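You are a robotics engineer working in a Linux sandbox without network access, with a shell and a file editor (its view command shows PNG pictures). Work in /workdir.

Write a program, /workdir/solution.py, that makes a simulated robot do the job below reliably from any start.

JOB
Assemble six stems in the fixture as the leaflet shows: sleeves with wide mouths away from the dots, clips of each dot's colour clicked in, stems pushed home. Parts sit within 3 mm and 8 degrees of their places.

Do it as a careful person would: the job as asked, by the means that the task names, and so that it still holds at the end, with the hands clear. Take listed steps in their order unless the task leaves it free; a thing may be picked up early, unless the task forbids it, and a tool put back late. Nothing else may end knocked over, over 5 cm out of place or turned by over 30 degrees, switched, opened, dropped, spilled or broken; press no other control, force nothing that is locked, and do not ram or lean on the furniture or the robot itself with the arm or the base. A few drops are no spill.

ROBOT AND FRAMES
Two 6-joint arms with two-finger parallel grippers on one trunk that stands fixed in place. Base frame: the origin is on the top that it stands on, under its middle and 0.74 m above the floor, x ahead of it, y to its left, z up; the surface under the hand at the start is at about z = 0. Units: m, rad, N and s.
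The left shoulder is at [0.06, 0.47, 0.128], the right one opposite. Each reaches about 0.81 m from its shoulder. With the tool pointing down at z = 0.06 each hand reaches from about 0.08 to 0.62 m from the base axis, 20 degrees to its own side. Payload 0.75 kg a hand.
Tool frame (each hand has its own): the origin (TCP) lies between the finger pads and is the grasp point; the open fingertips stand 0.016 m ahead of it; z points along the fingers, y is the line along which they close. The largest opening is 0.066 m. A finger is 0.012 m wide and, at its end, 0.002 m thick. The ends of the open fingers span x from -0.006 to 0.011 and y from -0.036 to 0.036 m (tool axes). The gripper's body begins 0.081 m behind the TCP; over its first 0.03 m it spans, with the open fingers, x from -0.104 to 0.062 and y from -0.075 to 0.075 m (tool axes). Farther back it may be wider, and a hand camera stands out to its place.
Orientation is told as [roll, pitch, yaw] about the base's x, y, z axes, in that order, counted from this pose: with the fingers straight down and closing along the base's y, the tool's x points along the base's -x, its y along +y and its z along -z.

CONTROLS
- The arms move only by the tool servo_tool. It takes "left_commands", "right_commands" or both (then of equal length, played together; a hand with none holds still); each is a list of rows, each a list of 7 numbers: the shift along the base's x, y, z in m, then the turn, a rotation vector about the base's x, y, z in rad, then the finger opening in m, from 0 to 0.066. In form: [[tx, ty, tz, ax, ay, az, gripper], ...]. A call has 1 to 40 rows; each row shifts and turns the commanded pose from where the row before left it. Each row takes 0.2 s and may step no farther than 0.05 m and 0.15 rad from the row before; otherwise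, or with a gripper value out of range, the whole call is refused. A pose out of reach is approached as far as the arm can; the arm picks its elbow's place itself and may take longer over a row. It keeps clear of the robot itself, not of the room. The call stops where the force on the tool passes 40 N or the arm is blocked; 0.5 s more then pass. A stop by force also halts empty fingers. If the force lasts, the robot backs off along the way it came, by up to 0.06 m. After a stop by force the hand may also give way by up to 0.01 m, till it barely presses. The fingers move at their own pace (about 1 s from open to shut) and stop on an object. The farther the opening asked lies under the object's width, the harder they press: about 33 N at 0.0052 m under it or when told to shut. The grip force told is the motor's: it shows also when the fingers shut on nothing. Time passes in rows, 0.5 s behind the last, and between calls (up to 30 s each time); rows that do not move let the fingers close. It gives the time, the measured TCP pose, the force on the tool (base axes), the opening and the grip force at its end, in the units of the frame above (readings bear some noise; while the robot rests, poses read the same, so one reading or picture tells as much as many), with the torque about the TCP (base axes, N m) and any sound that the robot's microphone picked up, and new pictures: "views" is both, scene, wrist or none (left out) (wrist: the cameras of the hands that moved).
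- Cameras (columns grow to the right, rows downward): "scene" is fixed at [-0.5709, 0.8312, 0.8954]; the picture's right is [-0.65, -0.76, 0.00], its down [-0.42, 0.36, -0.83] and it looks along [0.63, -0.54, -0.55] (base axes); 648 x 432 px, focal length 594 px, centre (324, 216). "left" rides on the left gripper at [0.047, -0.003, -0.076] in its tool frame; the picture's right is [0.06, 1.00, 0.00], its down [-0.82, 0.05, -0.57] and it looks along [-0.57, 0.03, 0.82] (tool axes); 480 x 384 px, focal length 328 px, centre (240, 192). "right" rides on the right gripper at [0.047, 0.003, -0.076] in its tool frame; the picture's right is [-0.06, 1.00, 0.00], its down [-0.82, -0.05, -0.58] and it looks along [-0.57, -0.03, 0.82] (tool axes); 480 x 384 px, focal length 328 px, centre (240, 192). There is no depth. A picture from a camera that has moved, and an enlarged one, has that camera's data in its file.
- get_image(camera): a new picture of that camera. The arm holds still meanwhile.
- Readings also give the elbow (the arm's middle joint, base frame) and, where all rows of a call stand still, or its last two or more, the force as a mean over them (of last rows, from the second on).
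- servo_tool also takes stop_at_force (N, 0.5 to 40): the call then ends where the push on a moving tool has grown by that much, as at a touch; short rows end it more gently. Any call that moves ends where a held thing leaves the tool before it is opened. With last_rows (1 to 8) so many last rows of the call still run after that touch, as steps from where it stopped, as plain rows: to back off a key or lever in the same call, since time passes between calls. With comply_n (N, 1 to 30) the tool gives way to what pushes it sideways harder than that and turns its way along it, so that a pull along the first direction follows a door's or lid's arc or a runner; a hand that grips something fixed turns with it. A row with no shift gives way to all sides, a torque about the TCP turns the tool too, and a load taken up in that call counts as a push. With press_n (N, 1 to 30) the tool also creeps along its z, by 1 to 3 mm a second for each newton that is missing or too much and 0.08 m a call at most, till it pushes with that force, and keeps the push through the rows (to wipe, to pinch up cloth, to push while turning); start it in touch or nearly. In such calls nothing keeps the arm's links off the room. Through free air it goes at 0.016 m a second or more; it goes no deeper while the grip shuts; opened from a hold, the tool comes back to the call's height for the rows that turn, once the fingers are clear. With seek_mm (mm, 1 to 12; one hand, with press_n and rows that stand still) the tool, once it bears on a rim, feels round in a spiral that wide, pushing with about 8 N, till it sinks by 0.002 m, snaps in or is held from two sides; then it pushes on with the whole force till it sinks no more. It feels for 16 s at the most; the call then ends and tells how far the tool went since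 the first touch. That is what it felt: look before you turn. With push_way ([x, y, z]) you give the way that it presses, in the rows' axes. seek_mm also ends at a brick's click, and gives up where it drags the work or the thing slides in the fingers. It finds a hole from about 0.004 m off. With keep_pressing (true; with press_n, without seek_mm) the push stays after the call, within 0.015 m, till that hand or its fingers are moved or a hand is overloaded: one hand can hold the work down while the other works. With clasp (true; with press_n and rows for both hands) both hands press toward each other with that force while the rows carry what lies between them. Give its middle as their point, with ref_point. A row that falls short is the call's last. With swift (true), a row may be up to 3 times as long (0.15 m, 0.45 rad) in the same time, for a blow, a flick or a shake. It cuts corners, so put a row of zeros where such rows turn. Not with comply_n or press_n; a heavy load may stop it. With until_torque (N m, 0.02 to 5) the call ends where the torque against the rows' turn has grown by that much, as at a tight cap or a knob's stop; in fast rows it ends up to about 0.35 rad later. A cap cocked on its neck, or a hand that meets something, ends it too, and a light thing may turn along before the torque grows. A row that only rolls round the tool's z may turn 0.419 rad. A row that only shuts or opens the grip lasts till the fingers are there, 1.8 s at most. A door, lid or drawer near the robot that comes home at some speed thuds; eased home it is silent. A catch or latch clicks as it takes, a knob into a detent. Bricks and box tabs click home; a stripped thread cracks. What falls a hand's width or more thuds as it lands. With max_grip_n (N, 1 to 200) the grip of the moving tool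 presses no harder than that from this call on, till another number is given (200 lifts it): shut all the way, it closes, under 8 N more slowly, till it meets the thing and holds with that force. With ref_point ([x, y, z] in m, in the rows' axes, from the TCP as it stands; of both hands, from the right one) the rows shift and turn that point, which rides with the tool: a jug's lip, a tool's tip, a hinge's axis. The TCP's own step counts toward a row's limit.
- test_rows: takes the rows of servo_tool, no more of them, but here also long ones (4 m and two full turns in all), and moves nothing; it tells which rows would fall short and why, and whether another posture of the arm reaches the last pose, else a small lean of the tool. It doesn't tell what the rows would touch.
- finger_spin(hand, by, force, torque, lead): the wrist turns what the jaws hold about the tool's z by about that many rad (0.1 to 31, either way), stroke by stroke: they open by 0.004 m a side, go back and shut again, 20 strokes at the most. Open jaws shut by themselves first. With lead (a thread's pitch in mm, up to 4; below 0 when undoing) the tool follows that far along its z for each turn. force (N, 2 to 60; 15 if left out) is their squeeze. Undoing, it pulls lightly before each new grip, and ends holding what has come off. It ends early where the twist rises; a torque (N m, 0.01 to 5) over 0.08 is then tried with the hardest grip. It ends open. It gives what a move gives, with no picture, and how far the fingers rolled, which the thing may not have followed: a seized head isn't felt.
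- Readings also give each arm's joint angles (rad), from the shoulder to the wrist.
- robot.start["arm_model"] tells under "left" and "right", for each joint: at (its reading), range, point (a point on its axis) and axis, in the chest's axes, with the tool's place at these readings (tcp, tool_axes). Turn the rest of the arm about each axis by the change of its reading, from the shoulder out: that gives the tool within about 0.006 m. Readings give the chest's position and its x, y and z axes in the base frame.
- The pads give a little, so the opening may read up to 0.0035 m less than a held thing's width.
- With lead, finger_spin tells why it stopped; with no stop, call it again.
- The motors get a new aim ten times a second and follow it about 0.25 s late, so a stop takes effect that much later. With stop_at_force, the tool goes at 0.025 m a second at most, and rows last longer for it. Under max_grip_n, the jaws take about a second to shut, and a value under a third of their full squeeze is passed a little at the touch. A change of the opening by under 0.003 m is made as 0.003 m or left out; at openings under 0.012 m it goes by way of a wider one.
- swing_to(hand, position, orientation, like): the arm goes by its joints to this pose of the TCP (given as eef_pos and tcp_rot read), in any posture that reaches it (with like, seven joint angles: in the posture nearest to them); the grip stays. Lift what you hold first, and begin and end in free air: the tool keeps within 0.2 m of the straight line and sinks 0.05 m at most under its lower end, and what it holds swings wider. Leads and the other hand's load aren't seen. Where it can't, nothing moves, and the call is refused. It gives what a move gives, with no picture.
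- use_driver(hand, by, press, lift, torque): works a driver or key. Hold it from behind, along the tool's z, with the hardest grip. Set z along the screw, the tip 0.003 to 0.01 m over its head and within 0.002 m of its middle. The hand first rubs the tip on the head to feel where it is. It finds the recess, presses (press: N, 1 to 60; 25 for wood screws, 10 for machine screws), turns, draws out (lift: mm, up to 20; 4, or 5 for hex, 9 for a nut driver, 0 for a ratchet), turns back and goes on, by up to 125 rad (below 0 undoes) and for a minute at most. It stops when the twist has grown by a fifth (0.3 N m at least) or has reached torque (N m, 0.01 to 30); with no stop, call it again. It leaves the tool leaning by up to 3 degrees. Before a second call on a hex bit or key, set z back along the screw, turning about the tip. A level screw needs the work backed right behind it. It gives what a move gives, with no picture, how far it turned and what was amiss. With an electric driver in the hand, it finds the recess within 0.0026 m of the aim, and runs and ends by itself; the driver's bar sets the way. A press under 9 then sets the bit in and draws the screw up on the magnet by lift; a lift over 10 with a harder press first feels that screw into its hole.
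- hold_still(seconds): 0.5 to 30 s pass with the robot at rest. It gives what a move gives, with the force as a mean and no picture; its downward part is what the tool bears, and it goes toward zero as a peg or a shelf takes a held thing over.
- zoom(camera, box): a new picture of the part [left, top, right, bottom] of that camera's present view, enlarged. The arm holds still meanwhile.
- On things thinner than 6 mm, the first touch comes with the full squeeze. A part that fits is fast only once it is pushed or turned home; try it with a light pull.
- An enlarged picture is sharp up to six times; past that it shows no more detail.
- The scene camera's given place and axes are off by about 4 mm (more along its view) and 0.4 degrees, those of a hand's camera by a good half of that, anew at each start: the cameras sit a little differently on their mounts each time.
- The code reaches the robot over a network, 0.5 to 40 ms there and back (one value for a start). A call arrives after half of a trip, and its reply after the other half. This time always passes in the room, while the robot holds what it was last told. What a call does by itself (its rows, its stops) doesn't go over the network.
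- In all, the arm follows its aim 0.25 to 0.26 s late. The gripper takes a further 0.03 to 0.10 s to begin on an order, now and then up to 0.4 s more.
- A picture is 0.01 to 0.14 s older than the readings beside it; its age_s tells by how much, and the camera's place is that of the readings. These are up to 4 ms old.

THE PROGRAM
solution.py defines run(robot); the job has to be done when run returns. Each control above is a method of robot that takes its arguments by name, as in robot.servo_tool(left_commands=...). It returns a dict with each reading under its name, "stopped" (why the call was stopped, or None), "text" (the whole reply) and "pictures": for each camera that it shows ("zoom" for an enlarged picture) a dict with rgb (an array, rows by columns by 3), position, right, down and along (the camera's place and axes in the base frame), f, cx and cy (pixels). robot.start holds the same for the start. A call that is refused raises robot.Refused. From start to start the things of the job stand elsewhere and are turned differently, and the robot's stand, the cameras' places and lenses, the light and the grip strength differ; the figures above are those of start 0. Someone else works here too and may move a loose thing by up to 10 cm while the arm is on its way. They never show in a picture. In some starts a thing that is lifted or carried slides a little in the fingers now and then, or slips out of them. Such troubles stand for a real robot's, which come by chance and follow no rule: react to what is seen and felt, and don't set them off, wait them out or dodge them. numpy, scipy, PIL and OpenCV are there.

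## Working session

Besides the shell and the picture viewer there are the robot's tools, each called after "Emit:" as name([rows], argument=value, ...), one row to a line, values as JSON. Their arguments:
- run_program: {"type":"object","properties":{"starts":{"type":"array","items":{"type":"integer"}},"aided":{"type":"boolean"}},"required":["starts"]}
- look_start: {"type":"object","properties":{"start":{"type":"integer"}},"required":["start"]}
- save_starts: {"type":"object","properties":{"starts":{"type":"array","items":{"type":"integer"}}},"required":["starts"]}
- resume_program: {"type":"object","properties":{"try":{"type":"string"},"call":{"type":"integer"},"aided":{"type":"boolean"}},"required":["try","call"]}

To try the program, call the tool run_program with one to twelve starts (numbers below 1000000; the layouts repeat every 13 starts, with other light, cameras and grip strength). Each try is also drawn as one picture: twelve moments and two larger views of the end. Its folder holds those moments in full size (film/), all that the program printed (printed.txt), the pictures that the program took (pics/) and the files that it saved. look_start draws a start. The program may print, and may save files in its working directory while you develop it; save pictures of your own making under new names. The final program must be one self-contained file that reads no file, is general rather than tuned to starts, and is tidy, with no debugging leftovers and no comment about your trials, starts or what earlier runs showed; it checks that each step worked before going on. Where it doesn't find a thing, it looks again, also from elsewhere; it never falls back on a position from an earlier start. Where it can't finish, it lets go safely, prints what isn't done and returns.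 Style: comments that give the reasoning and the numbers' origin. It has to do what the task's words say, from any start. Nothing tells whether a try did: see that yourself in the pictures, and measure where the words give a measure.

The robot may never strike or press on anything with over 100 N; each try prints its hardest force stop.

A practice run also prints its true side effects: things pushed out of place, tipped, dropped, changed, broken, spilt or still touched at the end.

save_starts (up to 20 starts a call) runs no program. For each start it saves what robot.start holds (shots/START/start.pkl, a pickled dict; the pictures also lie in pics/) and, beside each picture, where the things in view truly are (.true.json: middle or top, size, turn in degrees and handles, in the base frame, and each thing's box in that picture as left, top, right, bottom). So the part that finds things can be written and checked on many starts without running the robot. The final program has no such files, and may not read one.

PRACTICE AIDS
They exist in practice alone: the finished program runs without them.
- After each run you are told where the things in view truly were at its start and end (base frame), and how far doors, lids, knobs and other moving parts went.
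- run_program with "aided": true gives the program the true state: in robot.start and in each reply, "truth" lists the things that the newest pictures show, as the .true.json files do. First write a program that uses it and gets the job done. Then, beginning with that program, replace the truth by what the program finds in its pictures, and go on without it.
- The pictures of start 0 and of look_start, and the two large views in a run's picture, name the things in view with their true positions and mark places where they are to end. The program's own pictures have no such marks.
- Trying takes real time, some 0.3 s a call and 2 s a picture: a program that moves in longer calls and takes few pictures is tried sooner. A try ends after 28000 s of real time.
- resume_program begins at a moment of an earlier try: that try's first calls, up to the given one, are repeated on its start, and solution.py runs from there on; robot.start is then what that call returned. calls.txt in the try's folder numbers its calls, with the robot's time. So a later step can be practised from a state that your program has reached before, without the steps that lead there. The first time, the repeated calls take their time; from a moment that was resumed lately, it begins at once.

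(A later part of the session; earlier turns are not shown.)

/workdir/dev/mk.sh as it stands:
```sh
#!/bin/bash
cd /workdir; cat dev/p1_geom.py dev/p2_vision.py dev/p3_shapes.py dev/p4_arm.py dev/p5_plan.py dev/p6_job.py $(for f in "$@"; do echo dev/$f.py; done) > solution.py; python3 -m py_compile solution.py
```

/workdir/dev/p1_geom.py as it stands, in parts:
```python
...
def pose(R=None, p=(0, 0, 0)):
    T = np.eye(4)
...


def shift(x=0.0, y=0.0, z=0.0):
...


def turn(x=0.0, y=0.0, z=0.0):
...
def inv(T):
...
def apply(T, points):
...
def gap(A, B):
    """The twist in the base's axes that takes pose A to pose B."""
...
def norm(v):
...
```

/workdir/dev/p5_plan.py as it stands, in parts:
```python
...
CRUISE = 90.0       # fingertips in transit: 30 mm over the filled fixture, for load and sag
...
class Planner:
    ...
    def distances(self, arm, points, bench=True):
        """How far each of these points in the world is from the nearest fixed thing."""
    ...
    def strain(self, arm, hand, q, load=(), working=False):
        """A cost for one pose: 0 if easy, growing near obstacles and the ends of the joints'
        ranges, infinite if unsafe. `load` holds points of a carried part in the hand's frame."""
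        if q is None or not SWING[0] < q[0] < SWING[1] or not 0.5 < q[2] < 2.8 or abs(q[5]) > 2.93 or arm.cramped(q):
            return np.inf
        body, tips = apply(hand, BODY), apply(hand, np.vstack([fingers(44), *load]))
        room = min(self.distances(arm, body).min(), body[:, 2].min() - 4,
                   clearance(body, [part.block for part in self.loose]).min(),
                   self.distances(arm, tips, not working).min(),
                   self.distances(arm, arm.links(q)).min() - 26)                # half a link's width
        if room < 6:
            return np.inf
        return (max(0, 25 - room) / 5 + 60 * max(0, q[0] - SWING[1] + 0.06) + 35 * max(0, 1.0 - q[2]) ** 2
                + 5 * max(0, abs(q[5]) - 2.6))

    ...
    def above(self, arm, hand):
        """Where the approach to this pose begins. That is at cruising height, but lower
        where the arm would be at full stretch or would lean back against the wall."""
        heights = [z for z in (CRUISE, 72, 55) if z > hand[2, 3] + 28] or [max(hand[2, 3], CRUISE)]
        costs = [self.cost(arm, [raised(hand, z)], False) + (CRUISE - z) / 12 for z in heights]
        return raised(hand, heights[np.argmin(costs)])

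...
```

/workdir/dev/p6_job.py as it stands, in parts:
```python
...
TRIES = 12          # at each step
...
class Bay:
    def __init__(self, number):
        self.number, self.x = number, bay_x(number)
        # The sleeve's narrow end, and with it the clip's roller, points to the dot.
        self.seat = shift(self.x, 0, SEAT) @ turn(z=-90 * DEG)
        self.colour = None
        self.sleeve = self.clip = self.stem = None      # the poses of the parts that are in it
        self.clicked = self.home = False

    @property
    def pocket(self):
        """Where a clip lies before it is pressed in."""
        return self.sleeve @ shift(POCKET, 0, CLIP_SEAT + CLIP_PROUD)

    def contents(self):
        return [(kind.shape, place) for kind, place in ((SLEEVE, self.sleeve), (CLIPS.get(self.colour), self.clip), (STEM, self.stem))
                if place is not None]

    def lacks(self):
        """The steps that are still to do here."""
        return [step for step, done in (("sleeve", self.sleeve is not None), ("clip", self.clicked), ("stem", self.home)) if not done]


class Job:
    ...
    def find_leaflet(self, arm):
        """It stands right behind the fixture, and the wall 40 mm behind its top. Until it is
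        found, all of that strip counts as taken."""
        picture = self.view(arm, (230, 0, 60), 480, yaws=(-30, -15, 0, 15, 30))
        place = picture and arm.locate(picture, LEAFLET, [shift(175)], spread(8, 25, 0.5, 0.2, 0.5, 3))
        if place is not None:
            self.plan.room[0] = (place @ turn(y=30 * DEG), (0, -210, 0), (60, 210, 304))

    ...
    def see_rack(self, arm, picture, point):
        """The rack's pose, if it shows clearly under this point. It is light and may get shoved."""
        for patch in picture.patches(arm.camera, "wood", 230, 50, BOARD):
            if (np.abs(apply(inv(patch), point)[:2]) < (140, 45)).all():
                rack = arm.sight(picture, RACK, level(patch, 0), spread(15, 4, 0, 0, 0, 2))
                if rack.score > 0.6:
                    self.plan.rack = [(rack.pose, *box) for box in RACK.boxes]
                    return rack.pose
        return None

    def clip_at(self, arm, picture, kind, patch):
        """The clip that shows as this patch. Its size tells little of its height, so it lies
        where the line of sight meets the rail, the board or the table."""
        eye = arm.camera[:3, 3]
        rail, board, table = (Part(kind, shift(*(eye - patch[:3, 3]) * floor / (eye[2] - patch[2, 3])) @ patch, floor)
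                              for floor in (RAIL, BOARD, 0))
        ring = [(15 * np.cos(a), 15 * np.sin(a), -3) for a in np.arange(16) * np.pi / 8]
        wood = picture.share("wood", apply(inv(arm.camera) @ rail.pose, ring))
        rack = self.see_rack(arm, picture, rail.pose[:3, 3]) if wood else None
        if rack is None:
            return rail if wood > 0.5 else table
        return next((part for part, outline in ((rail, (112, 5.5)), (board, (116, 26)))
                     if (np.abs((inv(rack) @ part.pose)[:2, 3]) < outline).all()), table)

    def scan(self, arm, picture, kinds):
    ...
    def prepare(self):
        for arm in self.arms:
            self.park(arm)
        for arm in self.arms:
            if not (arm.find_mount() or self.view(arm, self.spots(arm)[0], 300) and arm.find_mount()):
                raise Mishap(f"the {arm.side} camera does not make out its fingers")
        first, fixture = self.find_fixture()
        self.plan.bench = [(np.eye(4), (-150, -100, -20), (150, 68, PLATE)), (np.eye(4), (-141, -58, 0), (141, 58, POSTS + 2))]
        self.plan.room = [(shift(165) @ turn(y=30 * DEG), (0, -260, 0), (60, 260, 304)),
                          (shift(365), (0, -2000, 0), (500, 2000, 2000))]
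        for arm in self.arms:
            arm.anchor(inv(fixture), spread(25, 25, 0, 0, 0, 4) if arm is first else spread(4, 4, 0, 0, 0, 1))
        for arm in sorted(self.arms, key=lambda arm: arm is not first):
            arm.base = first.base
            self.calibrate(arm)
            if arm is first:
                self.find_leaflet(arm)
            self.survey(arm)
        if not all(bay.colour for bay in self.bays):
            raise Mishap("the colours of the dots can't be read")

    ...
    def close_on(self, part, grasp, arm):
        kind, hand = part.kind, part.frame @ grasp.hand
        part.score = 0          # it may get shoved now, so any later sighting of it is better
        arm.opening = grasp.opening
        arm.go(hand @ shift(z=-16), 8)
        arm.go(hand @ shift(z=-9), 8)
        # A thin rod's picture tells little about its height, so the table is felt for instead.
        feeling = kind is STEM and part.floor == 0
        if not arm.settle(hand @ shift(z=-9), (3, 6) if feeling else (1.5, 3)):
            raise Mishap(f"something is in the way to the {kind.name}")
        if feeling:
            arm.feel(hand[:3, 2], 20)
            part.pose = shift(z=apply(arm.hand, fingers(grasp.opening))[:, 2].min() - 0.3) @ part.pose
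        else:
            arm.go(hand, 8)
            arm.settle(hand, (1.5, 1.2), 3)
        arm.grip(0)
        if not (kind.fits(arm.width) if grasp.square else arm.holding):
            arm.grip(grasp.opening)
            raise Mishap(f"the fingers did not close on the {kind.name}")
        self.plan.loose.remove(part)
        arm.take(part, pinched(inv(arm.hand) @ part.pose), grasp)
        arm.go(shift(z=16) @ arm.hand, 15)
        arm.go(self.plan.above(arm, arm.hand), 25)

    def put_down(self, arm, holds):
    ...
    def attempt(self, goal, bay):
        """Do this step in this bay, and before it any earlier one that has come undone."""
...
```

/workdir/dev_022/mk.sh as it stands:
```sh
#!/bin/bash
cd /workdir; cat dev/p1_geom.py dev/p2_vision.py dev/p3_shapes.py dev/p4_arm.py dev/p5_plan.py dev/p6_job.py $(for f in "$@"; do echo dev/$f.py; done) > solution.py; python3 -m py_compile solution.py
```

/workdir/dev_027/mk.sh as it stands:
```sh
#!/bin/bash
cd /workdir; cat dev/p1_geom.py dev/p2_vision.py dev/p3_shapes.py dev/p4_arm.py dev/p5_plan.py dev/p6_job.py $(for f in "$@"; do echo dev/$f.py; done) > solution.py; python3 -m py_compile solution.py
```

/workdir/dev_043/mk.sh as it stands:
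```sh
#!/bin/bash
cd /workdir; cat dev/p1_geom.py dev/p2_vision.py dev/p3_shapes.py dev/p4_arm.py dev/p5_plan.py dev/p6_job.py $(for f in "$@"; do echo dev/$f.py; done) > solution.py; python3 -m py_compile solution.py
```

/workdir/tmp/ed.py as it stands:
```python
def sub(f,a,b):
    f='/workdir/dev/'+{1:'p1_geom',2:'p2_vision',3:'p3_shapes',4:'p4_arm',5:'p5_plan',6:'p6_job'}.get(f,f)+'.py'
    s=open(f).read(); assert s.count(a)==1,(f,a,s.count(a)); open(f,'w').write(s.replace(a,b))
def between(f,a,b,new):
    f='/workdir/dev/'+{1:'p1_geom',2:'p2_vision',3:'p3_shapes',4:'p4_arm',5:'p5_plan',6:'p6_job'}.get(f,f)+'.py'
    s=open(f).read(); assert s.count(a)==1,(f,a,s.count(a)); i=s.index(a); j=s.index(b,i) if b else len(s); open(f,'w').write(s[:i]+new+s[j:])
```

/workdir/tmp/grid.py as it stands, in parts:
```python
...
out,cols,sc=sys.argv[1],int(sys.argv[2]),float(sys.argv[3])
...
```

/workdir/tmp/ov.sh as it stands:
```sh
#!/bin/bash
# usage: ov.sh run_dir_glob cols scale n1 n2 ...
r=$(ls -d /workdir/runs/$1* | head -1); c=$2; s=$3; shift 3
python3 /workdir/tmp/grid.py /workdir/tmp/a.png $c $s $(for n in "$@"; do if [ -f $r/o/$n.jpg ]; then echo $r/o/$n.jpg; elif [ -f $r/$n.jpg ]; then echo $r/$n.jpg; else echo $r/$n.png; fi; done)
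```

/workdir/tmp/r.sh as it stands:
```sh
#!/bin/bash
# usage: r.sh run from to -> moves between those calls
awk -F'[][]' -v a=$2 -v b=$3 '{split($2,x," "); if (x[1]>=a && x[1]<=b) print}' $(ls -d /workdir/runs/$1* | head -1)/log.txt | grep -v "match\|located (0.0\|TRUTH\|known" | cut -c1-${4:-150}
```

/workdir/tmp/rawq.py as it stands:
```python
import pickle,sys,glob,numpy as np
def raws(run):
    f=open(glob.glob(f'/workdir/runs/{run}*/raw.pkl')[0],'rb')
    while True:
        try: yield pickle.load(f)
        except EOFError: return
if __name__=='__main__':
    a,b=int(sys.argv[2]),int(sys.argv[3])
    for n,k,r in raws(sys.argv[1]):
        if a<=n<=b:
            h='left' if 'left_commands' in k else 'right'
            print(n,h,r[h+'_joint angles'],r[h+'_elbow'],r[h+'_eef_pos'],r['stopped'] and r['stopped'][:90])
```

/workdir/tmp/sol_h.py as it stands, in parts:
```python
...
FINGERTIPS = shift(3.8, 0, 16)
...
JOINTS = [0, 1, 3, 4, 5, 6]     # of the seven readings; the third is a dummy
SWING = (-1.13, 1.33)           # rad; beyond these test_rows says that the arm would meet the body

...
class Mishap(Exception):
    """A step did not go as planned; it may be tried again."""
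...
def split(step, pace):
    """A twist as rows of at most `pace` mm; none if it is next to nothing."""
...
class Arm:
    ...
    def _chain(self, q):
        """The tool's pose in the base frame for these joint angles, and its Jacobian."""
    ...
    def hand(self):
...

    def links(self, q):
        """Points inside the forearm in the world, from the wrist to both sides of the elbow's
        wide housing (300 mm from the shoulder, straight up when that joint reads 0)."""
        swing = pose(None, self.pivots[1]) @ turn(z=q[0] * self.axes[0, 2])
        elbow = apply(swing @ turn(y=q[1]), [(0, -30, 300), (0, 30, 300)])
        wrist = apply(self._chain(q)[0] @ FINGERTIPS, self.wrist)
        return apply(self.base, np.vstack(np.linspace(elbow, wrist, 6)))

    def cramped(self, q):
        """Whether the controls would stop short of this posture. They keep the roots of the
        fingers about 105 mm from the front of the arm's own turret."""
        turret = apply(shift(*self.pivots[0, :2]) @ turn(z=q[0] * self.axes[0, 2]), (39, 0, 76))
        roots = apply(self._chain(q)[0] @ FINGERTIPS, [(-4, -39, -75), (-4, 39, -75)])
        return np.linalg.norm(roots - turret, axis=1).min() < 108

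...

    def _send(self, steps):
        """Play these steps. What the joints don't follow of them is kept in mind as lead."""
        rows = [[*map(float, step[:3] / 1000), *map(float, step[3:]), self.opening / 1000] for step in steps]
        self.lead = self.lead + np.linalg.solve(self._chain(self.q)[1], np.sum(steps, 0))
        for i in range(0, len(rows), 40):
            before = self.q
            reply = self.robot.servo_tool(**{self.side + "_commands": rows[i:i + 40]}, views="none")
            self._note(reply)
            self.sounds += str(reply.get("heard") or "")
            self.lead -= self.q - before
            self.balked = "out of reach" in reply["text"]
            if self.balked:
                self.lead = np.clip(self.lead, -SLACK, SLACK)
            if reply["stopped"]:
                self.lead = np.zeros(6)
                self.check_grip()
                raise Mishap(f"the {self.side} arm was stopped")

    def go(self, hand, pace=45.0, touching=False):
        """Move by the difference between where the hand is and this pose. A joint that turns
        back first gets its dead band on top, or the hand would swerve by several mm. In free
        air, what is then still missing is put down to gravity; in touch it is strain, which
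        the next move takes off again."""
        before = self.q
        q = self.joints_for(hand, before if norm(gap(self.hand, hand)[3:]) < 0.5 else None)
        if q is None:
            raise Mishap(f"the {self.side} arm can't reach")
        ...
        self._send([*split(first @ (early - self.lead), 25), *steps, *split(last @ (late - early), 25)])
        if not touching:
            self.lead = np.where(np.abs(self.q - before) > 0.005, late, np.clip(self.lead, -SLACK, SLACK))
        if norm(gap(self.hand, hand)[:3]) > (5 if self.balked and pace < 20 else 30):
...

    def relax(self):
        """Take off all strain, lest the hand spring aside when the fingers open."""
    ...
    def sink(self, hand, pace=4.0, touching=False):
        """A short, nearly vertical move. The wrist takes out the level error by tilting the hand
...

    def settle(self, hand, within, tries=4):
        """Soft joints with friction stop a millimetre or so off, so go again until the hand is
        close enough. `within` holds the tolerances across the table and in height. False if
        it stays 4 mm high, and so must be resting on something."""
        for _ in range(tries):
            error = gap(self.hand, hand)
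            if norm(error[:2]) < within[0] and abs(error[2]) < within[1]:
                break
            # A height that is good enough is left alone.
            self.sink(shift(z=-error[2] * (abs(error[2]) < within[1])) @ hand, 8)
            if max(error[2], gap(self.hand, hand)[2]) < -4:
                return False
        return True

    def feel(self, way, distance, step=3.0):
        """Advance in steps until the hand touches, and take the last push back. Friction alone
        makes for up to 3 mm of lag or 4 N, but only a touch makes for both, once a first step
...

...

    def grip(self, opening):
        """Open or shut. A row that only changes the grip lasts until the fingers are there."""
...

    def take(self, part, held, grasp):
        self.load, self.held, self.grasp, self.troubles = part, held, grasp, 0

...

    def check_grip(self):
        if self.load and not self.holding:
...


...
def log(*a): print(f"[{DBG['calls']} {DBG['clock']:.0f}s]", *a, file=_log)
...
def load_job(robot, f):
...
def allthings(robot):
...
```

View /workdir/tmp/a.png

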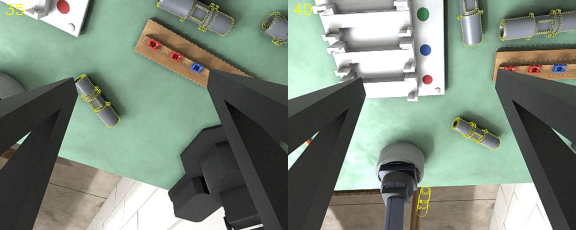

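```bash
cd /workdir && cat > tmp/fz.py <<'EOF'
import sys; sys.path.insert(0,'/workdir/tmp')
from rawq import *
R=[]
for d in sorted(glob.glob('/workdir/runs/04[35]*/raw.pkl')):
    run=d.split('/')[-2]; L=list(raws(run))
    for i,(n,k,r) in enumerate(L):
        h='left' if 'left_commands' in k else 'right'
        rows=np.array(k[h+'_commands']); p=r[h+'_eef_pos']; rad=np.hypot(p[0]-.06,abs(p[1])-.47)
        onfix=abs(p[1])<.12 and .15<p[0]<.53
        # free air: high, or the approach steps over the table
        if p[2]>(.095 if onfix else .042): R.append((r[h+'_force'][2],rad,p[2],rows[:,2].sum(),n,int(run.split('start')[1])))
R=np.array(R); print(len(R))
for a,b in ((0,.2),(.2,.3),(.3,.4),(.4,.5),(.5,.6),(.6,.9)):
    s=R[(R[:,1]>=a)&(R[:,1]<b)]; print(a,len(s),np.percentile(s[:,0],[50,90,99,99.9,100]).round(1))
np.set_printoptions(suppress=True,precision=3); print(R[np.argsort(-R[:,0])[:8]])
EOF
python3 tmp/fz.py
```

```text
6322
0 337 [1.9 3.3 4.2 4.4 4.4]
0.2 1348 [-0.1  2.9  3.8  4.2  4.3]
0.3 1975 [-0.4  2.7  4.4  5.2  5.5]
0.4 1918 [-0.5  1.8  3.3  3.8  4.3]
0.5 725 [-1.2  0.8  2.9  3.4  3.4]
0.6 19 [-3.3 -1.1 -0.1 -0.   0. ]
[[  5.5     0.375   0.277   0.01   27.    123.   ]
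 [  5.4     0.372   0.271   0.009  30.    115.   ]
 [  5.2     0.354   0.28    0.012  27.    129.   ]
 [  5.1     0.37    0.271   0.008  59.    128.   ]
 [  5.1     0.37    0.276   0.007  61.    118.   ]
 [  5.1     0.382   0.27    0.011  25.    127.   ]
 [  5.      0.37    0.274   0.01   27.    132.   ]
 [  4.9     0.372   0.28    0.007  27.    117.   ]]
```

```bash
cd /workdir && cat > tmp/e8.py <<'EOF'
import sys; sys.path.insert(0,'/workdir/tmp')
from ed import *
between(4, "    def links(self, q):", "    def cramped(self, q):", '''    def forearm(self, q):
        """Points along it in the world, from the elbow (60 mm ahead of the shoulder and 300 mm
        above it when that joint reads 0) to the wrist."""
        swing = pose(None, self.pivots[1]) @ turn(z=q[0] * self.axes[0, 2])
        elbow = apply(swing @ turn(y=q[1]), (60, 0, 300))
        wrist = apply(self._chain(q)[0] @ FINGERTIPS, self.wrist)
        return apply(self.base, np.linspace(elbow, wrist, len(GIRTH)))

''')
sub(4, "SWING = (-1.13, 1.33) ", "GIRTH = np.array([94, 50, 44, 38, 32, 26])      # radii round the forearm, from the elbow's housing on\nSWING = (-1.13, 1.33) ")
sub(5, "self.distances(arm, arm.links(q)).min() - 26)                # half a link's width", "(self.distances(arm, arm.forearm(q)) - GIRTH).min())")
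sub(4, '''    def _send(self, steps):
''', '''    def _send(self, steps, **options):
''')
sub(4, 'rows[i:i + 40]}, views="none")', 'rows[i:i + 40]}, views="none", **options)')
sub(4, "        if not touching:\n", "        if not (touching or self.resting):\n")
between(4, "    def settle(self, hand, within, tries=4):", "    def feel(", '''    def settle(self, hand, within, tries=4):
        """Soft joints with friction stop a millimetre or so off, so go again until the hand is
        close enough. `within` holds the tolerances across the table and in height. False if
        it comes to rest on something instead."""
        for _ in range(tries):
            error = gap(self.hand, hand)
            if self.resting or (norm(error[:2]) < within[0] and abs(error[2]) < within[1]):
                break
            # A height that is good enough is left alone.
            self.sink(shift(z=-error[2] * (abs(error[2]) < within[1])) @ hand, 8)
        free = not self.resting
        if not free:
            self.relax()
        return free

''')
between(4, "    def grip(self, opening):", "    def take(", '''    def grip(self, opening, squeeze=200):
        """Open or shut. A row that only changes the grip lasts until the fingers are there."""
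        self.opening = float(opening)
        self._send(np.zeros((1, 6)), max_grip_n=squeeze)

''')
sub(4, '''    def check_grip(self):''', '''    @property
    def resting(self):
        return self.force[2] > 8    # in free air, friction reads as 6 N upwards at most

    def check_grip(self):''')
between(5, "        heights = [z for z in (CRUISE, 72, 55)", "        costs = [", '''        heights = [z for z in (55, 72, CRUISE) if z > hand[2, 3] + 28] or [max(hand[2, 3], CRUISE)]
''')
sub(6, '''        arm.go(hand @ shift(z=-16), 8)
        arm.go(hand @ shift(z=-9), 8)
''', '''        for back in (16, 9):
            if not arm.resting:
                arm.go(hand @ shift(z=-back), 8)
''')
sub(6, '''            arm.settle(hand, (1.5, 1.2), 3)
        arm.grip(0)
''', '''            # A slanting finger may meet the table early; that will do for a thick part.
            if not arm.settle(hand, (1.5, 1.2), 3) and arm.hand[2, 3] - hand[2, 3] > kind.width / 4:
                raise Mishap(f"the fingers don't get down beside the {kind.name}")
        # A clip weighs next to nothing. Should it slip under the full squeeze, it would shoot off the table.
        arm.grip(0, 8 if part.small else 200)
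''')
sub(6, '''        arm.go(shift(z=16) @ arm.hand, 15)
        arm.go(self.plan.above(arm, arm.hand), 25)
''', '''        arm.go(shift(z=16) @ arm.hand, 15)
        arm.go(self.plan.above(arm, hand), 25)
''')
sub(6, "if rack.score > 0.6:", "if rack.score > 0.7 and rack.whole > 0.5:")
sub(6, '''        return next((part for part, outline in ((rail, (112, 5.5)), (board, (116, 26)))
                     if (np.abs((inv(rack) @ part.pose)[:2, 3]) < outline).all()), table)
''', '''        # Beside the rail, a clip's middle is at least 7.5 mm off that of the rack.
        return next((part for part, outline in ((rail, (115, 5.5)), (board, (116, 26)))
                     if (np.abs((inv(rack) @ part.pose)[:2, 3]) < outline).all()), table)
''')
sub(6, "(0, -210, 0), (60, 210, 304))", "(0, -210, 0), (250, 210, 304))")
sub(6, "(0, -260, 0), (60, 260, 304))", "(0, -260, 0), (250, 260, 304))")
EOF
python3 tmp/e8.py && grep -n "links(" dev/*.py tmp/*.py | head -5
cat > dev/x16.py <<'EOF'
def main(robot):
    job = load_job(robot, '/workdir/runs/045_start133/ck/clip5.pkl')
    job.attempt('clip', job.bays[5])
    log('FINAL', allthings(robot))
SEARCHES = 1; TRIES = 3
EOF
dev/mk.sh hooks x16; grep -n "^ *51[3-6]\b" runs/045_start133/calls.txt
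```

```text
tmp/e8.py:3:between(4, "    def links(self, q):", "    def cramped(self, q):", '''    def forearm(self, q):
tmp/e8.py:13:sub(5, "self.distances(arm, arm.links(q)).min() - 26)                # half a link's width", "(self.distances(arm, arm.forearm(q)) - GIRTH).min())")
tmp/sol_h.py:687:    def links(self, q):
tmp/sol_h.py:1126:                   self.distances(arm, arm.links(q)).min() - 26)                # half a link's width
tmp/t1.py:12:        print(spot,pitch,round(hh[2,3]),round(float(plan.strain(arm,hh,q)),1),q.round(2),plan.distances(arm,body).min().round(),plan.distances(arm,arm.links(q)).round()-26, clearance(apply(hh,fingers(26)),plan.neighbours(part)).min().round())
513:513 797.1 s servo_tool
514:514 798.5 s servo_tool
515:515 802.3 s servo_tool
516:516 802.3 s zoom
```

Emit:
resume_program(try="045_start133", call=514, aided=true)

```text
start 133: the program ran to its end; ended at 857 s after 55 calls; force stops 0; side effects: none; picture: runs/046_start133/film.png
truly, at the start (base frame, m): large grey sleeve middle [0.507, -0.415, 0.013], turned -106.0 degrees; thick orange stem middle [0.267, 0.216, 0.006], turned -79.0 degrees; large grey sleeve middle [0.285, -0.46, 0.013], turned 99.0 degrees; thick orange stem middle [0.106, 0.294, 0.006], turned -112.0 degrees; large grey sleeve middle [0.368, -0.251, 0.013], turned -110.0 degrees; thick orange stem middle [0.325, 0.276, 0.006], turned -88.0 degrees; large grey sleeve middle [0.409, -0.4, 0.013], turned -53.0 degrees; thick orange stem middle [0.38, 0.224, 0.006], turned -85.0 degrees; large grey sleeve middle [0.638, -0.296, 0.013], turned -16.0 degrees; thick orange stem middle [0.447, 0.331, 0.006], turned -94.0 degrees; large grey sleeve middle [0.444, -0.265,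 0.013], turned -91.0 degrees; thick orange stem middle [0.64, 0.337, 0.006], turned -54.0 degrees; clip board middle [0.147, -0.288, 0.008], turned -70.0 degrees; cordless inspection lamp middle [0.101, 0.739, 0.238], turned -145.0 degrees
truly, at the end (base frame, m): large grey sleeve middle [0.389, 0.002, 0.043], turned -90.0 degrees; thick orange stem middle [0.246, -0.031, 0.04], turned -90.0 degrees; large grey sleeve middle [0.246, 0.001, 0.043], turned -90.0 degrees; thick orange stem middle [0.106, 0.294, 0.006], turned -112.0 degrees; large grey sleeve middle [0.437, 0.002, 0.043], turned -90.0 degrees; thick orange stem middle [0.325, 0.276, 0.006], turned -88.0 degrees; large grey sleeve middle [0.341, 0.002, 0.043], turned -90.0 degrees; thick orange stem middle [0.38, 0.224, 0.006], turned -85.0 degrees; large grey sleeve middle [0.485, 0.002, 0.043], turned -90.0 degrees; thick orange stem middle [0.447, 0.331, 0.006], turned -94.0 degrees; large grey sleeve middle [0.293, 0.001, 0.043], turned -90.0 degrees; thick orange stem middle [0.64, 0.337, 0.006], turned -54.0 degrees; red clip middle [0.246, -0.002, 0.055], turned -89.0 degrees; blue clip middle [0.293, -0.002, 0.055], turned -89.0 degrees; green clip middle [0.437, -0.001, 0.055], turned -92.0 degrees; blue clip middle [0.389, -0.001, 0.055], turned -90.0 degrees
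```

```bash
cd /workdir && tmp/r.sh 046_start133 514 570 170 | grep -v "  go " | cut -c1-190; grep FINAL runs/046_start133/log.txt | grep -o "('redcli[^)]*)"
```

```text
[514 0s] CHECKPOINT clip5 514
[514 0s] STEP clip 5 real 230s
[514 0s]  CHOSE ('red clip', '(-239.4,-235.3,20.0|0.0,0.0,-70.0)', 'right', 3.3, '(0.0,-0.3,-2.0|-10.0,0.0,0.0)', 'SHUNT')
[515 802s]   r 11 [-302.  -224.7    5.2] g66  -> [ 135.8 -228.4  127.9] F [2.7, 3.6, -0.7] w66.0 
[516 802s]   located (-239.9,-239.5,20.0|0.5,-0.1,-70.4) score 0.73 hand (-231.1,-228.0,108.8|-9.6,1.7,-69.3)
[517 803s]   r 3 [ -3.5  -7.8 -67.6] g66  -> [ 132.7 -237.7   66.2] F [0.7, 0.8, 2.8] w66.0 
[518 803s]   located (-239.9,-239.6,20.0|0.8,-0.1,-70.7) score 0.73 hand (-234.4,-238.5,47.3|-10.4,-0.6,-71.0)
[519 804s]   r 3 [ -3.6  -0.1 -13.5] g18  -> [ 130.1 -238.8   51.7] F [0.9, 0.6, 3.1] w18.6 
[520 805s]   r 2 [-1.6  0.4 -6. ] g18  -> [ 128.1 -236.2   46.2] F [1.4, 0.5, 2.4] w18.6 
[521 806s]   r 2 [ 0.1 -3.4  0.1] g18  -> [ 128.4 -238.7   45.5] F [0.1, -0.5, 0.9] w18.6 
[522 807s]   r 3 [ 0.3 -0.1 -9.2] g18  -> [ 126.7 -239.1   35.7] F [-0.4, 2.1, 1.2] w18.6 
[523 809s]   r 1 [0. 0. 0.] g0 {'max_grip_n': 8} -> [ 126.4 -239.6   34.5] F [0.6, 1.8, 4.2] w11.5 
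[524 810s]   r 3 [ 2.7  6.  23.9] g0  -> [ 126.  -237.8   53.7] F [-0.5, -0.2, -3.6] w11.4 
[525 811s]   r 4 [13.   2.4 55.3] g0  -> [ 140.  -234.6  108.9] F [0.4, 0.1, -3.7] w11.6 
[526 813s]   r 4 [68.  -0.2 -7.2] g0  -> [ 205.  -235.   101.8] F [-3.3, -4.1, -0.9] w11.6 
[527 814s]   r 4 [  0.4  -4.8 -68.7] g0  -> [ 209.5 -235.9   40.6] F [-0.7, 1.4, 1.9] w11.6 
[528 815s]   r 3 [ -2.9   1.8 -14.7] g0  -> [ 208.6 -235.1   24.6] F [0.2, 0.7, 2.4] w11.6 
[529 816s]   r 2 [ 1.4 -1.2 -3.7] g0  -> [ 209.1 -234.4   20.8] F [1.7, 1.9, 3.0] w11.6 
[530 817s]   r 1 [-0.6 -0.8 -2.9] g0  -> [ 208.5 -235.2   18.3] F [-0.3, 1.2, 4.5] w11.4 
[531 818s]   r 1 [1.4 3.8 5.1] g0  -> [ 208.5 -235.3   18.2] F [-1.3, -0.7, -0.9] w11.2 
[532 818s]   r 1 [0. 0. 0.] g18 {'max_grip_n': 200} -> [ 207.9 -235.7   18.1] F [-0.3, 0.2, -2.9] w18.2 
[533 820s]   r 4 [ 1.3  3.  35.1] g18  -> [ 208.4 -234.4   49.3] F [0.1, 0.4, -4.7] w18.2 
[533 820s]  CHOSE ('red clip', '(-156.8,-234.2,3.5|0.0,0.0,-71.0)', 'right', 2.8, '(-2.5,0.0,0.5|0.0,30.0,0.0)', 'square')
[534 821s]   r 2 [-0.6 -0.4 59.2] g66  -> [ 209.8 -234.   109.2] F [-0.7, 1.3, -3.5] w66.0 
[535 823s]   r 6 [ 17.4 -55.9  -7.3] g66  -> [ 227.4 -286.9  107.9] F [3.8, 2.0, 0.5] w66.0 
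[536 823s]   located (-157.8,-234.7,3.5|-0.1,0.0,-72.0) score 0.75 hand (-142.7,-279.8,91.3|-0.9,29.9,-71.7)
[537 825s]   r 3 [-12.8  34.4 -67.1] g66  -> [ 217.4 -253.5   44.5] F [0.7, 0.1, 2.3] w66.0 
[538 825s]   located (-158.2,-233.7,3.5|0.4,0.0,-71.9) score 0.75 hand (-153.3,-246.6,28.4|-0.9,30.6,-72.2)
[539 826s]   r 2 [ -3.3   7.7 -10.5] g24  -> [ 214.2 -245.4   31.7] F [1.9, -1.0, 3.0] w24.1 
[540 827s]   r 1 [-1.2  2.9 -3.9] g24  -> [ 213.2 -242.5   28.8] F [2.0, -0.1, 3.5] w24.1 
[541 828s]   r 3 [-2.1  3.9 -9.3] g24  -> [ 209.5 -239.2   19.3] F [-1.2, -1.7, 2.6] w24.1 
[542 829s]   r 1 [ 2.2  1.  -0. ] g24  -> [ 211.7 -237.6   19.3] F [-0.6, -1.8, 1.3] w24.1 
[543 831s]   r 1 [0. 0. 0.] g0 {'max_grip_n': 8} -> [ 210.9 -237.3   18.3] F [0.1, -1.0, 1.0] w10.6 
[544 832s]   r 3 [ 5.2  4.5 24.3] g0  -> [ 214.1 -235.5   37.5] F [0.5, -1.2, -4.3] w10.6 
[545 834s]   r 5 [ 13.  -50.7  68.9] g0  -> [ 223.2 -282.2  104.4] F [0.9, 1.0, -4.4] w10.6 
[546 836s]   r 10 [256.2 201.1  -4.7] g0  -> [483.9 -87.1  96. ] F [-8.4, -6.6, -1.1] w10.6 
[547 836s]   located (119.7,0.3,42.3|1.6,-0.6,-90.2) score 0.74 hand (118.6,-77.6,78.8|0.1,28.8,-90.3)
[548 839s]   r 6 [ 0.1 78.1 -7.2] g0  -> [485.1  -6.2  87.9] F [-10.6, -8.0, -1.0] w10.6 
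[549 840s]   r 2 [ 1.7 -6.6  3.5] g0  -> [483.7  -8.7  77.8] F [11.1, 9.6, -0.4] w10.6 
[550 840s]   held (2.5,-0.0,2.8|-0.0,-30.1,-0.0) -> (3.0,-0.1,3.3|1.5,-29.2,-0.1)
[550 840s]   located (119.7,0.2,42.3|1.5,-0.6,-90.3) score 0.70 hand (118.8,1.2,60.9|1.8,29.4,-89.2)
[551 841s]   r 2 [  1.6   0.6 -10.3] g0  -> [484.4  -8.5  80.9] F [-10.0, -8.8, -1.4] w10.6 
[552 842s]   r 1 [-0.  -0.1 -4.7] g0  -> [485.6  -8.1  78. ] F [-6.0, -5.5, 0.0] w10.6 
[553 842s]   r 2 [-1.1 -0.3  0.5] g0  -> [484.4  -9.9  76.6] F [-9.7, -8.7, -0.3] w10.6 
[554 843s]   r 2 [0.7 2.3 0.5] g0  -> [485.7  -8.9  77.2] F [-3.8, -3.0, 0.7] w10.6 
[555 844s]   r 2 [-2.3 -0.2 -0.3] g0  -> [483.6  -8.1  77.2] F [-4.8, -3.9, 0.4] w10.6 
[556 846s]   r 3 [ -0.4  -2.4 -13.2] g0  -> [483.6  -8.6  73.9] F [0.0, -0.6, 7.0] w10.6 
[557 846s]   r 1 [ 0.3  1.6 13.6] g0  -> [483.4  -9.7  74.5] F [-8.8, -6.9, -1.9] w10.6 
[558 847s]   r 1 [0. 0. 0.] g24 {'max_grip_n': 200} -> [484.8  -8.7  75.3] F [3.2, 3.0, 1.8] w24.5 
[559 848s]   r 2 [ 1.3 -9.5 18. ] g24  -> [485.3 -16.7  83.7] F [11.1, 9.6, -0.4] w24.5 
[560 848s]   located (120.1,-0.0,42.3|1.7,-0.7,-90.1) score 0.68 hand (120.2,-6.9,66.6|0.7,28.7,-90.7)
[560 848s]   located (120.1,-2.7,55.8|2.4,1.4,-91.3) score 0.79 hand (120.2,-6.9,66.6|0.7,28.7,-90.7)
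[561 849s]   r 1 [0. 0. 0.] g0 {'max_grip_n': 200} -> [485.4 -17.2  83.6] F [9.4, 9.0, -0.7] w0.0 
[562 850s]   r 3 [-2.1 13.2 -9.2] g0  -> [485.1 -10.1  86.5] F [-9.1, -9.8, -0.4] w0.0 
[563 851s]   r 2 [-1.8  0.6 -9.1] g0  -> [485.8  -8.   81.8] F [0.8, 1.0, 2.0] w0.0 
[564 852s]   r 2 [-0.7 -0.3 -4.1] g0  -> [485.2  -7.6  79. ] F [-4.4, -4.8, 2.3] w0.0 
[565 853s]   r 2 [ -1.7  -2.5 -10. ] g0  -> [485.2  -7.3  78.7] F [2.3, -0.7, 9.0] w0.0 
[565 853s]   lean [-0. -0. -4.] (120.1,2.7,61.7|1.0,29.3,-90.4)
[566 854s]   r 2 [ -1.7  -2.5 -10. ] g0  -> [485.   -7.3  78.4] F [6.0, 3.7, 14.3] w0.0 
[566 854s]   lean [-0. -0. -4.] (120.0,2.7,61.4|1.1,29.4,-90.5)
[567 855s]   r 2 [ -1.7  -2.5 -10. ] g0  -> [485.1  -8.   77.5] F [0.1, -0.9, 15.2] w0.0 {'heard': 'snap'}
[567 855s]   lean [-0. -0. -4.] (120.0,1.9,60.4|0.8,29.1,-90.4)
[568 856s]   r 4 [ 8.1  8.4 73. ] g0  -> [484.9  -8.3  99.2] F [6.0, 4.7, -2.0] w0.0 
[569 856s] FINAL [('gresle', [389, 2, 43], -90.0, 0), ('oraste', [246, -31, 40], -90.0, 0), ('gresle', [246, 1, 43], -90.0, 0), ('oraste', [106, 294, 6], -112.0, 1), ('gr
[569 856s] END real 259s
('redcli', [246, -2, 55], -89.0, 0)
```

```bash
cd /workdir && cat > dev/x17.py <<'EOF'
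def main(robot):
    job = load_job(robot, '/workdir/runs/045_start134/ck/sleeve5.pkl')
    job.attempt('sleeve', job.bays[5])
    for b in job.bays[1:]: job.attempt('clip', b)
    log('FINAL', allthings(robot))
EOF
dev/mk.sh hooks x17; grep -n "^ *30[6-8]\b" runs/045_start134/calls.txt
```

```text
306:306 554.9 s servo_tool
307:307 554.9 s get_image
308:308 567.7 s servo_tool
```

Emit:
resume_program(try="045_start134", call=307, aided=true)

```text
start 134: the program ran to its end; ended at 960 s after 333 calls; force stops 0; side effects: none; picture: runs/047_start134/film.png
truly, at the start (base frame, m): large grey sleeve middle [0.272, -0.191, 0.013], turned -84.0 degrees; thick orange stem middle [0.206, 0.293, 0.006], turned -91.0 degrees; large grey sleeve middle [0.0, -0.272, 0.013], turned 98.0 degrees; thick orange stem middle [0.245, 0.305, 0.006], turned -90.0 degrees; large grey sleeve middle [0.494, -0.407, 0.013], turned 162.0 degrees; thick orange stem middle [0.097, 0.195, 0.006], turned 130.0 degrees; large grey sleeve middle [0.405, -0.497, 0.013], turned -14.0 degrees; thick orange stem middle [0.312, 0.252, 0.006], turned -93.0 degrees; large grey sleeve middle [0.389, -0.231, 0.013], turned -32.0 degrees; thick orange stem middle [0.374, 0.32, 0.006], turned -95.0 degrees; large grey sleeve middle [0.294, -0.335, 0.013], turned 179.0 degrees; thick orange stem middle [0.483, 0.374, 0.006], turned 114.0 degrees; red clip middle [0.183, -0.178, 0.02], turned -93.0 degrees; blue clip middle [0.179, -0.253, 0.02], turned -93.0 degrees; green clip middle [0.175, -0.329, 0.02], turned -93.0 degrees; blue clip middle [0.177, -0.291, 0.02], turned -93.0 degrees
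truly, at the end (base frame, m): large grey sleeve middle [0.387, 0.001, 0.043], turned -90.0 degrees; thick orange stem middle [0.206, 0.293, 0.006], turned -91.0 degrees; large grey sleeve middle [0.435, 0.002, 0.043], turned -90.0 degrees; thick orange stem middle [0.245, 0.305, 0.006], turned -90.0 degrees; large grey sleeve middle [0.339, 0.002, 0.043], turned -90.0 degrees; thick orange stem middle [0.195, -0.031, 0.04], turned -90.0 degrees; large grey sleeve middle [0.243, 0.001, 0.043], turned -90.0 degrees; thick orange stem middle [0.312, 0.252, 0.006], turned -93.0 degrees; large grey sleeve middle [0.292, 0.002, 0.043], turned -90.0 degrees; thick orange stem middle [0.374, 0.32, 0.006], turned -95.0 degrees; large grey sleeve middle [0.196, 0.001, 0.043], turned -90.0 degrees; thick orange stem middle [0.483, 0.374, 0.006], turned 114.0 degrees; red clip middle [0.435, -0.001, 0.055], turned -92.0 degrees; blue clip middle [0.339, -0.001, 0.055], turned -90.0 degrees; green clip middle [0.387, -0.002, 0.055], turned -92.0 degrees; blue clip middle [0.243, -0.002, 0.055], turned -92.0 degrees
Bay 6: the sleeve does not sit in its cradle.
Bay 3: the fixture can't be made out.
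```

```bash
cd /workdir && grep -E "STEP|MISHAP|CHOSE|TRUE|leant" runs/047_start134/log.txt | cut -c1-170; grep -n -B12 "can't be made out" runs/047_start134/log.txt | cut -c1-170 | head -30;  grep -B8 "fixture can't be made out" runs/045_start127/log.txt | cut -c1-170 | head -30
```

```text
[307 0s] STEP sleeve 5 real 210s
[307 0s]  CHOSE ('sleeve', '(-316.0,-279.0,12.5|0.0,0.0,99.2)', 'right', 15.9, '(1.6,-1.0,1.0|45.0,0.0,0.0)', 'SHUNT')
[326 584s]  CHOSE ('sleeve', '(-45.7,-298.3,13.2|-42.0,0.0,68.0)', 'right', 5.0, '(0.3,-0.4,-0.6|33.9,-12.5,171.7)', 'SHUNT')
[345 618s]  CHOSE ('sleeve', '(-57.9,-282.5,12.5|0.0,0.0,98.2)', 'right', 0.2, '(-2.7,0.0,-4.0|0.0,-23.0,180.0)', 'square')
[348 620s]  CHOSE ('sleeve', '(-58.8,-284.8,13.2|-42.0,0.0,97.8)', 'right', 0.4, '(1.6,0.0,-6.0|0.0,0.0,0.0)', 'SHUNT')
[366 648s]  CHOSE ('sleeve', '(-25.4,-242.0,13.2|-42.0,0.0,98.8)', 'right', 4.0, '(1.6,-1.1,-1.7|-33.0,0.0,0.0)', 'SHUNT')
[389 674s]  CHOSE ('sleeve', '(-48.4,-249.1,12.5|0.0,0.0,98.8)', 'right', 0.2, '(-2.7,0.0,-4.0|0.0,-23.0,180.0)', 'square')
[413 709s] MISHAP the sleeve does not sit in its cradle
[415 711s]  CHOSE ('sleeve', '(123.0,-3.4,43.5|0.9,-0.9,-90.6)', 'right', 0.0, '(-2.7,0.0,-4.0|0.0,23.0,0.0)', 'square')
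[440 748s]   TRUE [('sleeve', [435, 3, 43], -90.0, 0)]
[440 748s] STEP clip 1 real 345s
[440 748s]  CHOSE ('blue clip', '(-139.1,-294.6,20.0|0.0,0.0,-93.1)', 'right', 3.7, '(1.4,-0.0,-0.6|0.0,16.0,180.0)', 'square')
[470 782s] STEP clip 2 real 364s
[470 782s]  CHOSE ('green clip', '(-146.6,-368.9,20.0|0.0,0.0,-91.9)', 'right', 8.0, '(1.6,-0.0,1.3|0.0,28.0,180.0)', 'SHUNT')
[488 805s]  CHOSE ('green clip', '(-71.5,-295.6,3.5|0.0,0.0,-92.5)', 'right', 1.8, '(0.7,-0.0,-1.3|0.0,8.0,180.0)', 'square')
[501 820s] MISHAP the fixture can't be made out
[522 838s] STEP clip 3 real 396s
[522 838s]  CHOSE ('blue clip', '(-137.2,-257.0,20.0|0.0,0.0,-94.0)', 'right', 3.9, '(0.0,0.0,-2.0|0.0,0.0,180.0)', 'square')
[557 870s] STEP clip 4 real 415s
[557 870s]  CHOSE ('green clip', '(-140.3,-332.7,20.0|0.0,0.0,-92.4)', 'right', 2.3, '(2.3,-0.0,0.3|0.0,28.0,180.0)', 'SHUNT')
[575 892s]  CHOSE ('green clip', '(-68.8,-259.7,3.5|0.0,0.0,-92.8)', 'right', 1.7, '(0.0,0.0,-2.0|0.0,0.0,0.0)', 'square')
[610 930s] STEP clip 5 real 449s
[610 930s]  CHOSE ('red clip', '(-133.1,-180.3,20.0|0.0,0.0,-92.3)', 'right', 2.9, '(-1.4,0.0,-0.6|0.0,16.0,0.0)', 'square')
520-[495 812s]   go (-71.3,-294.6,11.1|0.0,8.0,87.1) off [ 0.9  0.1 -0. ]
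521-[496 814s]   r 3 [-2.7  0.4 -9.1] g24  -> [ 242.7 -280.1   17.1] F [1.5, 0.7, 3.5] w23.7 
522-[496 814s]   go (-71.4,-295.9,2.2|0.0,8.0,87.1) off [-0.1 -0.1  0.8]
523-[497 815s]   r 1 [0. 0. 0.] g0 {'max_grip_n': 8} -> [ 240.4 -280.8   15.9] F [-1.2, -2.1, 3.7] w10.7 
524-[498 816s]   r 3 [ 3.7  5.3 24.4] g0  -> [ 242.2 -278.1   33.9] F [-1.2, 0.5, -4.3] w10.7 
525-[498 816s]   go (-73.9,-296.8,18.0|0.1,8.4,86.9) off [1.5 3.  1.7]
526-[499 818s]   r 4 [ 1.5 10.5 71. ] g0  -> [ 245.5 -267.6  103.5] F [0.6, -1.5, -3.9] w10.7 
527-[499 818s]   go (-70.8,-283.6,90.0|0.0,8.0,87.1) off [ 1.1  0.7 -1.4]
528-[500 820s]   r 7 [ 42.5 244.7  -4.8] g0  -> [288.7 -23.1  98.7] F [-3.0, -7.9, -0.8] w10.7 
529-[500 820s]   go (-20.8,-40.5,89.4|-0.7,9.5,89.9) off [ 0.2 -0.9 -6.3]
530-[501 820s]    match fix pic501 score 0.38 n 395 d [ 0.2  2.  -0.3  0.1  0.   0.1] wh 0.48 m 54.3 0.35s
531-[501 820s]   located NONE score 0.38 hand (-20.6,-41.4,83.1|-0.1,10.5,89.9)
532:[501 820s] MISHAP the fixture can't be made out
[273 504s]   go (20.4,-7.1,90.0|-5.9,-14.7,91.9) off [-2.5  0.3 -4.2]
[274 505s]   r 2 [ 11.1 -43.2  -0.3] g0  -> [396.8 -43.2 112.1] F [8.5, 9.5, 1.0] w27.8 
[274 505s]   go (27.2,-50.7,86.7|-0.0,-10.0,90.0) off [5.  1.7 7.6]
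[275 505s]    match sleeve pic275 score 0.68 n 257 d [ 0.8  0.   0.8 -1.9  0.3 -0.3] wh 0.74 m 115 2.04s
[275 505s]    match sleeve pic275 score 0.68 n 257 d [ 0.8  0.   0.8 -1.9  0.3 -0.3] wh 0.74 m 115 2.75s
[275 505s]   held (-0.6,0.0,6.0|-0.0,-16.0,180.0) -> (-1.2,-0.0,6.9|-1.9,-15.7,179.7)
[275 505s]    match fix pic275 score 0.41 n 299 d [ 0.3 -0.6 -0.5 -0.1  0.1 -0. ] wh 0.39 m 50.9 1.74s
[275 505s]   located NONE score 0.41 hand (32.2,-49.0,94.4|-0.8,-11.0,89.2)
[275 505s] MISHAP the fixture can't be made out
```

```bash
cd /workdir && cat > tmp/sc.py <<'EOF'
import re,glob,sys,numpy as np
for d in sorted(sum((glob.glob(f'/workdir/runs/{r}*/log.txt') for r in sys.argv[1:]),[])):
    t=open(d).read()
    if 'PREPARED' not in t: continue
    t=t[t.index('PREPARED'):]; out=[]
    for name in ('fix','sleeve','stem','clip'):
        b={}
        for p,s in re.findall(rf'match {name} pic(\d+) score ([\d.]+)',t): b[p]=max(b.get(p,0),float(s))
        v=np.array(list(b.values())); out.append(f"{name} "+' '.join(f'{x:.2f}' for x in (*np.sort(v)[:2],np.median(v))))
    print(d.split('/')[-2][-8:],' | '.join(out))
EOF
python3 tmp/sc.py 043 045; tmp/ov.sh 047_start134 1 0.8 501
```

```text
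start113 fix 0.59 0.62 0.72 | sleeve 0.43 0.43 0.63 | stem 0.60 0.61 0.73 | clip 0.63 0.64 0.70
start114 fix 0.67 0.69 0.79 | sleeve 0.13 0.51 0.65 | stem 0.67 0.68 0.79 | clip 0.62 0.64 0.71
start115 fix 0.64 0.72 0.81 | sleeve 0.58 0.61 0.69 | stem 0.64 0.69 0.80 | clip 0.63 0.63 0.73
start116 fix 0.61 0.64 0.71 | sleeve 0.27 0.46 0.59 | stem 0.62 0.63 0.75 | clip 0.40 0.43 0.66
start117 fix 0.69 0.69 0.79 | sleeve 0.57 0.58 0.67 | stem 0.64 0.65 0.77 | clip 0.59 0.63 0.72
start118 fix 0.65 0.67 0.77 | sleeve 0.02 0.38 0.67 | stem 0.63 0.65 0.79 | clip 0.64 0.67 0.74
start119 fix 0.67 0.71 0.81 | sleeve 0.00 0.40 0.66 | stem 0.70 0.70 0.80 | clip 0.62 0.62 0.70
start120 fix 0.70 0.71 0.81 | sleeve 0.57 0.58 0.66 | stem 0.68 0.72 0.80 | clip 0.50 0.54 0.70
start121 fix 0.52 0.73 0.79 | sleeve 0.39 0.62 0.69 | stem 0.67 0.68 0.80 | clip 0.66 0.68 0.74
start122 fix 0.66 0.66 0.75 | sleeve 0.54 0.55 0.64 | stem 0.00 0.64 0.77 | clip 0.55 0.60 0.68
start123 fix 0.72 0.72 0.81 | sleeve 0.60 0.62 0.68 | stem 0.61 0.68 0.80 | clip 0.63 0.64 0.70
start125 fix 0.51 0.67 0.81 | sleeve 0.63 0.63 0.71 | stem 0.68 0.79 0.81 | clip 0.29 0.61 0.69
start126 fix 0.69 0.71 0.77 | sleeve 0.27 0.49 0.68 | stem 0.26 0.41 0.79 | clip 0.67 0.68 0.73
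start127 fix 0.41 0.48 0.81 | sleeve 0.36 0.45 0.69 | stem 0.69 0.69 0.80 | clip 0.65 0.65 0.75
start128 fix 0.69 0.71 0.80 | sleeve 0.49 0.52 0.69 | stem 0.66 0.66 0.77 | clip 0.67 0.69 0.75
start129 fix 0.67 0.72 0.79 | sleeve 0.56 0.57 0.65 | stem 0.66 0.68 0.78 | clip 0.51 0.55 0.69
start130 fix 0.66 0.69 0.78 | sleeve 0.05 0.55 0.66 | stem 0.66 0.67 0.78 | clip 0.63 0.65 0.70
start131 fix 0.72 0.73 0.81 | sleeve 0.58 0.58 0.67 | stem 0.69 0.70 0.81 | clip 0.64 0.64 0.69
start132 fix 0.65 0.67 0.77 | sleeve 0.44 0.44 0.68 | stem 0.61 0.65 0.79 | clip 0.65 0.66 0.73
start133 fix 0.70 0.73 0.80 | sleeve 0.63 0.64 0.71 | stem 0.69 0.82 0.84 | clip 0.64 0.67 0.75
start134 fix 0.69 0.72 0.81 | sleeve 0.46 0.48 0.66 | stem 0.75 0.79 0.81 | clip 0.72 0.72 0.72
start135 fix 0.66 0.70 0.79 | sleeve 0.45 0.55 0.70 | stem 0.67 0.67 0.79 | clip 0.66 0.67 0.74
start136 fix 0.64 0.67 0.78 | sleeve 0.53 0.55 0.64 | stem 0.00 0.68 0.79 | clip 0.60 0.61 0.68
start137 fix 0.69 0.70 0.78 | sleeve 0.56 0.57 0.67 | stem 0.26 0.46 0.77 | clip 0.63 0.64 0.71
```

View /workdir/runs/047_start134/o/501.jpg

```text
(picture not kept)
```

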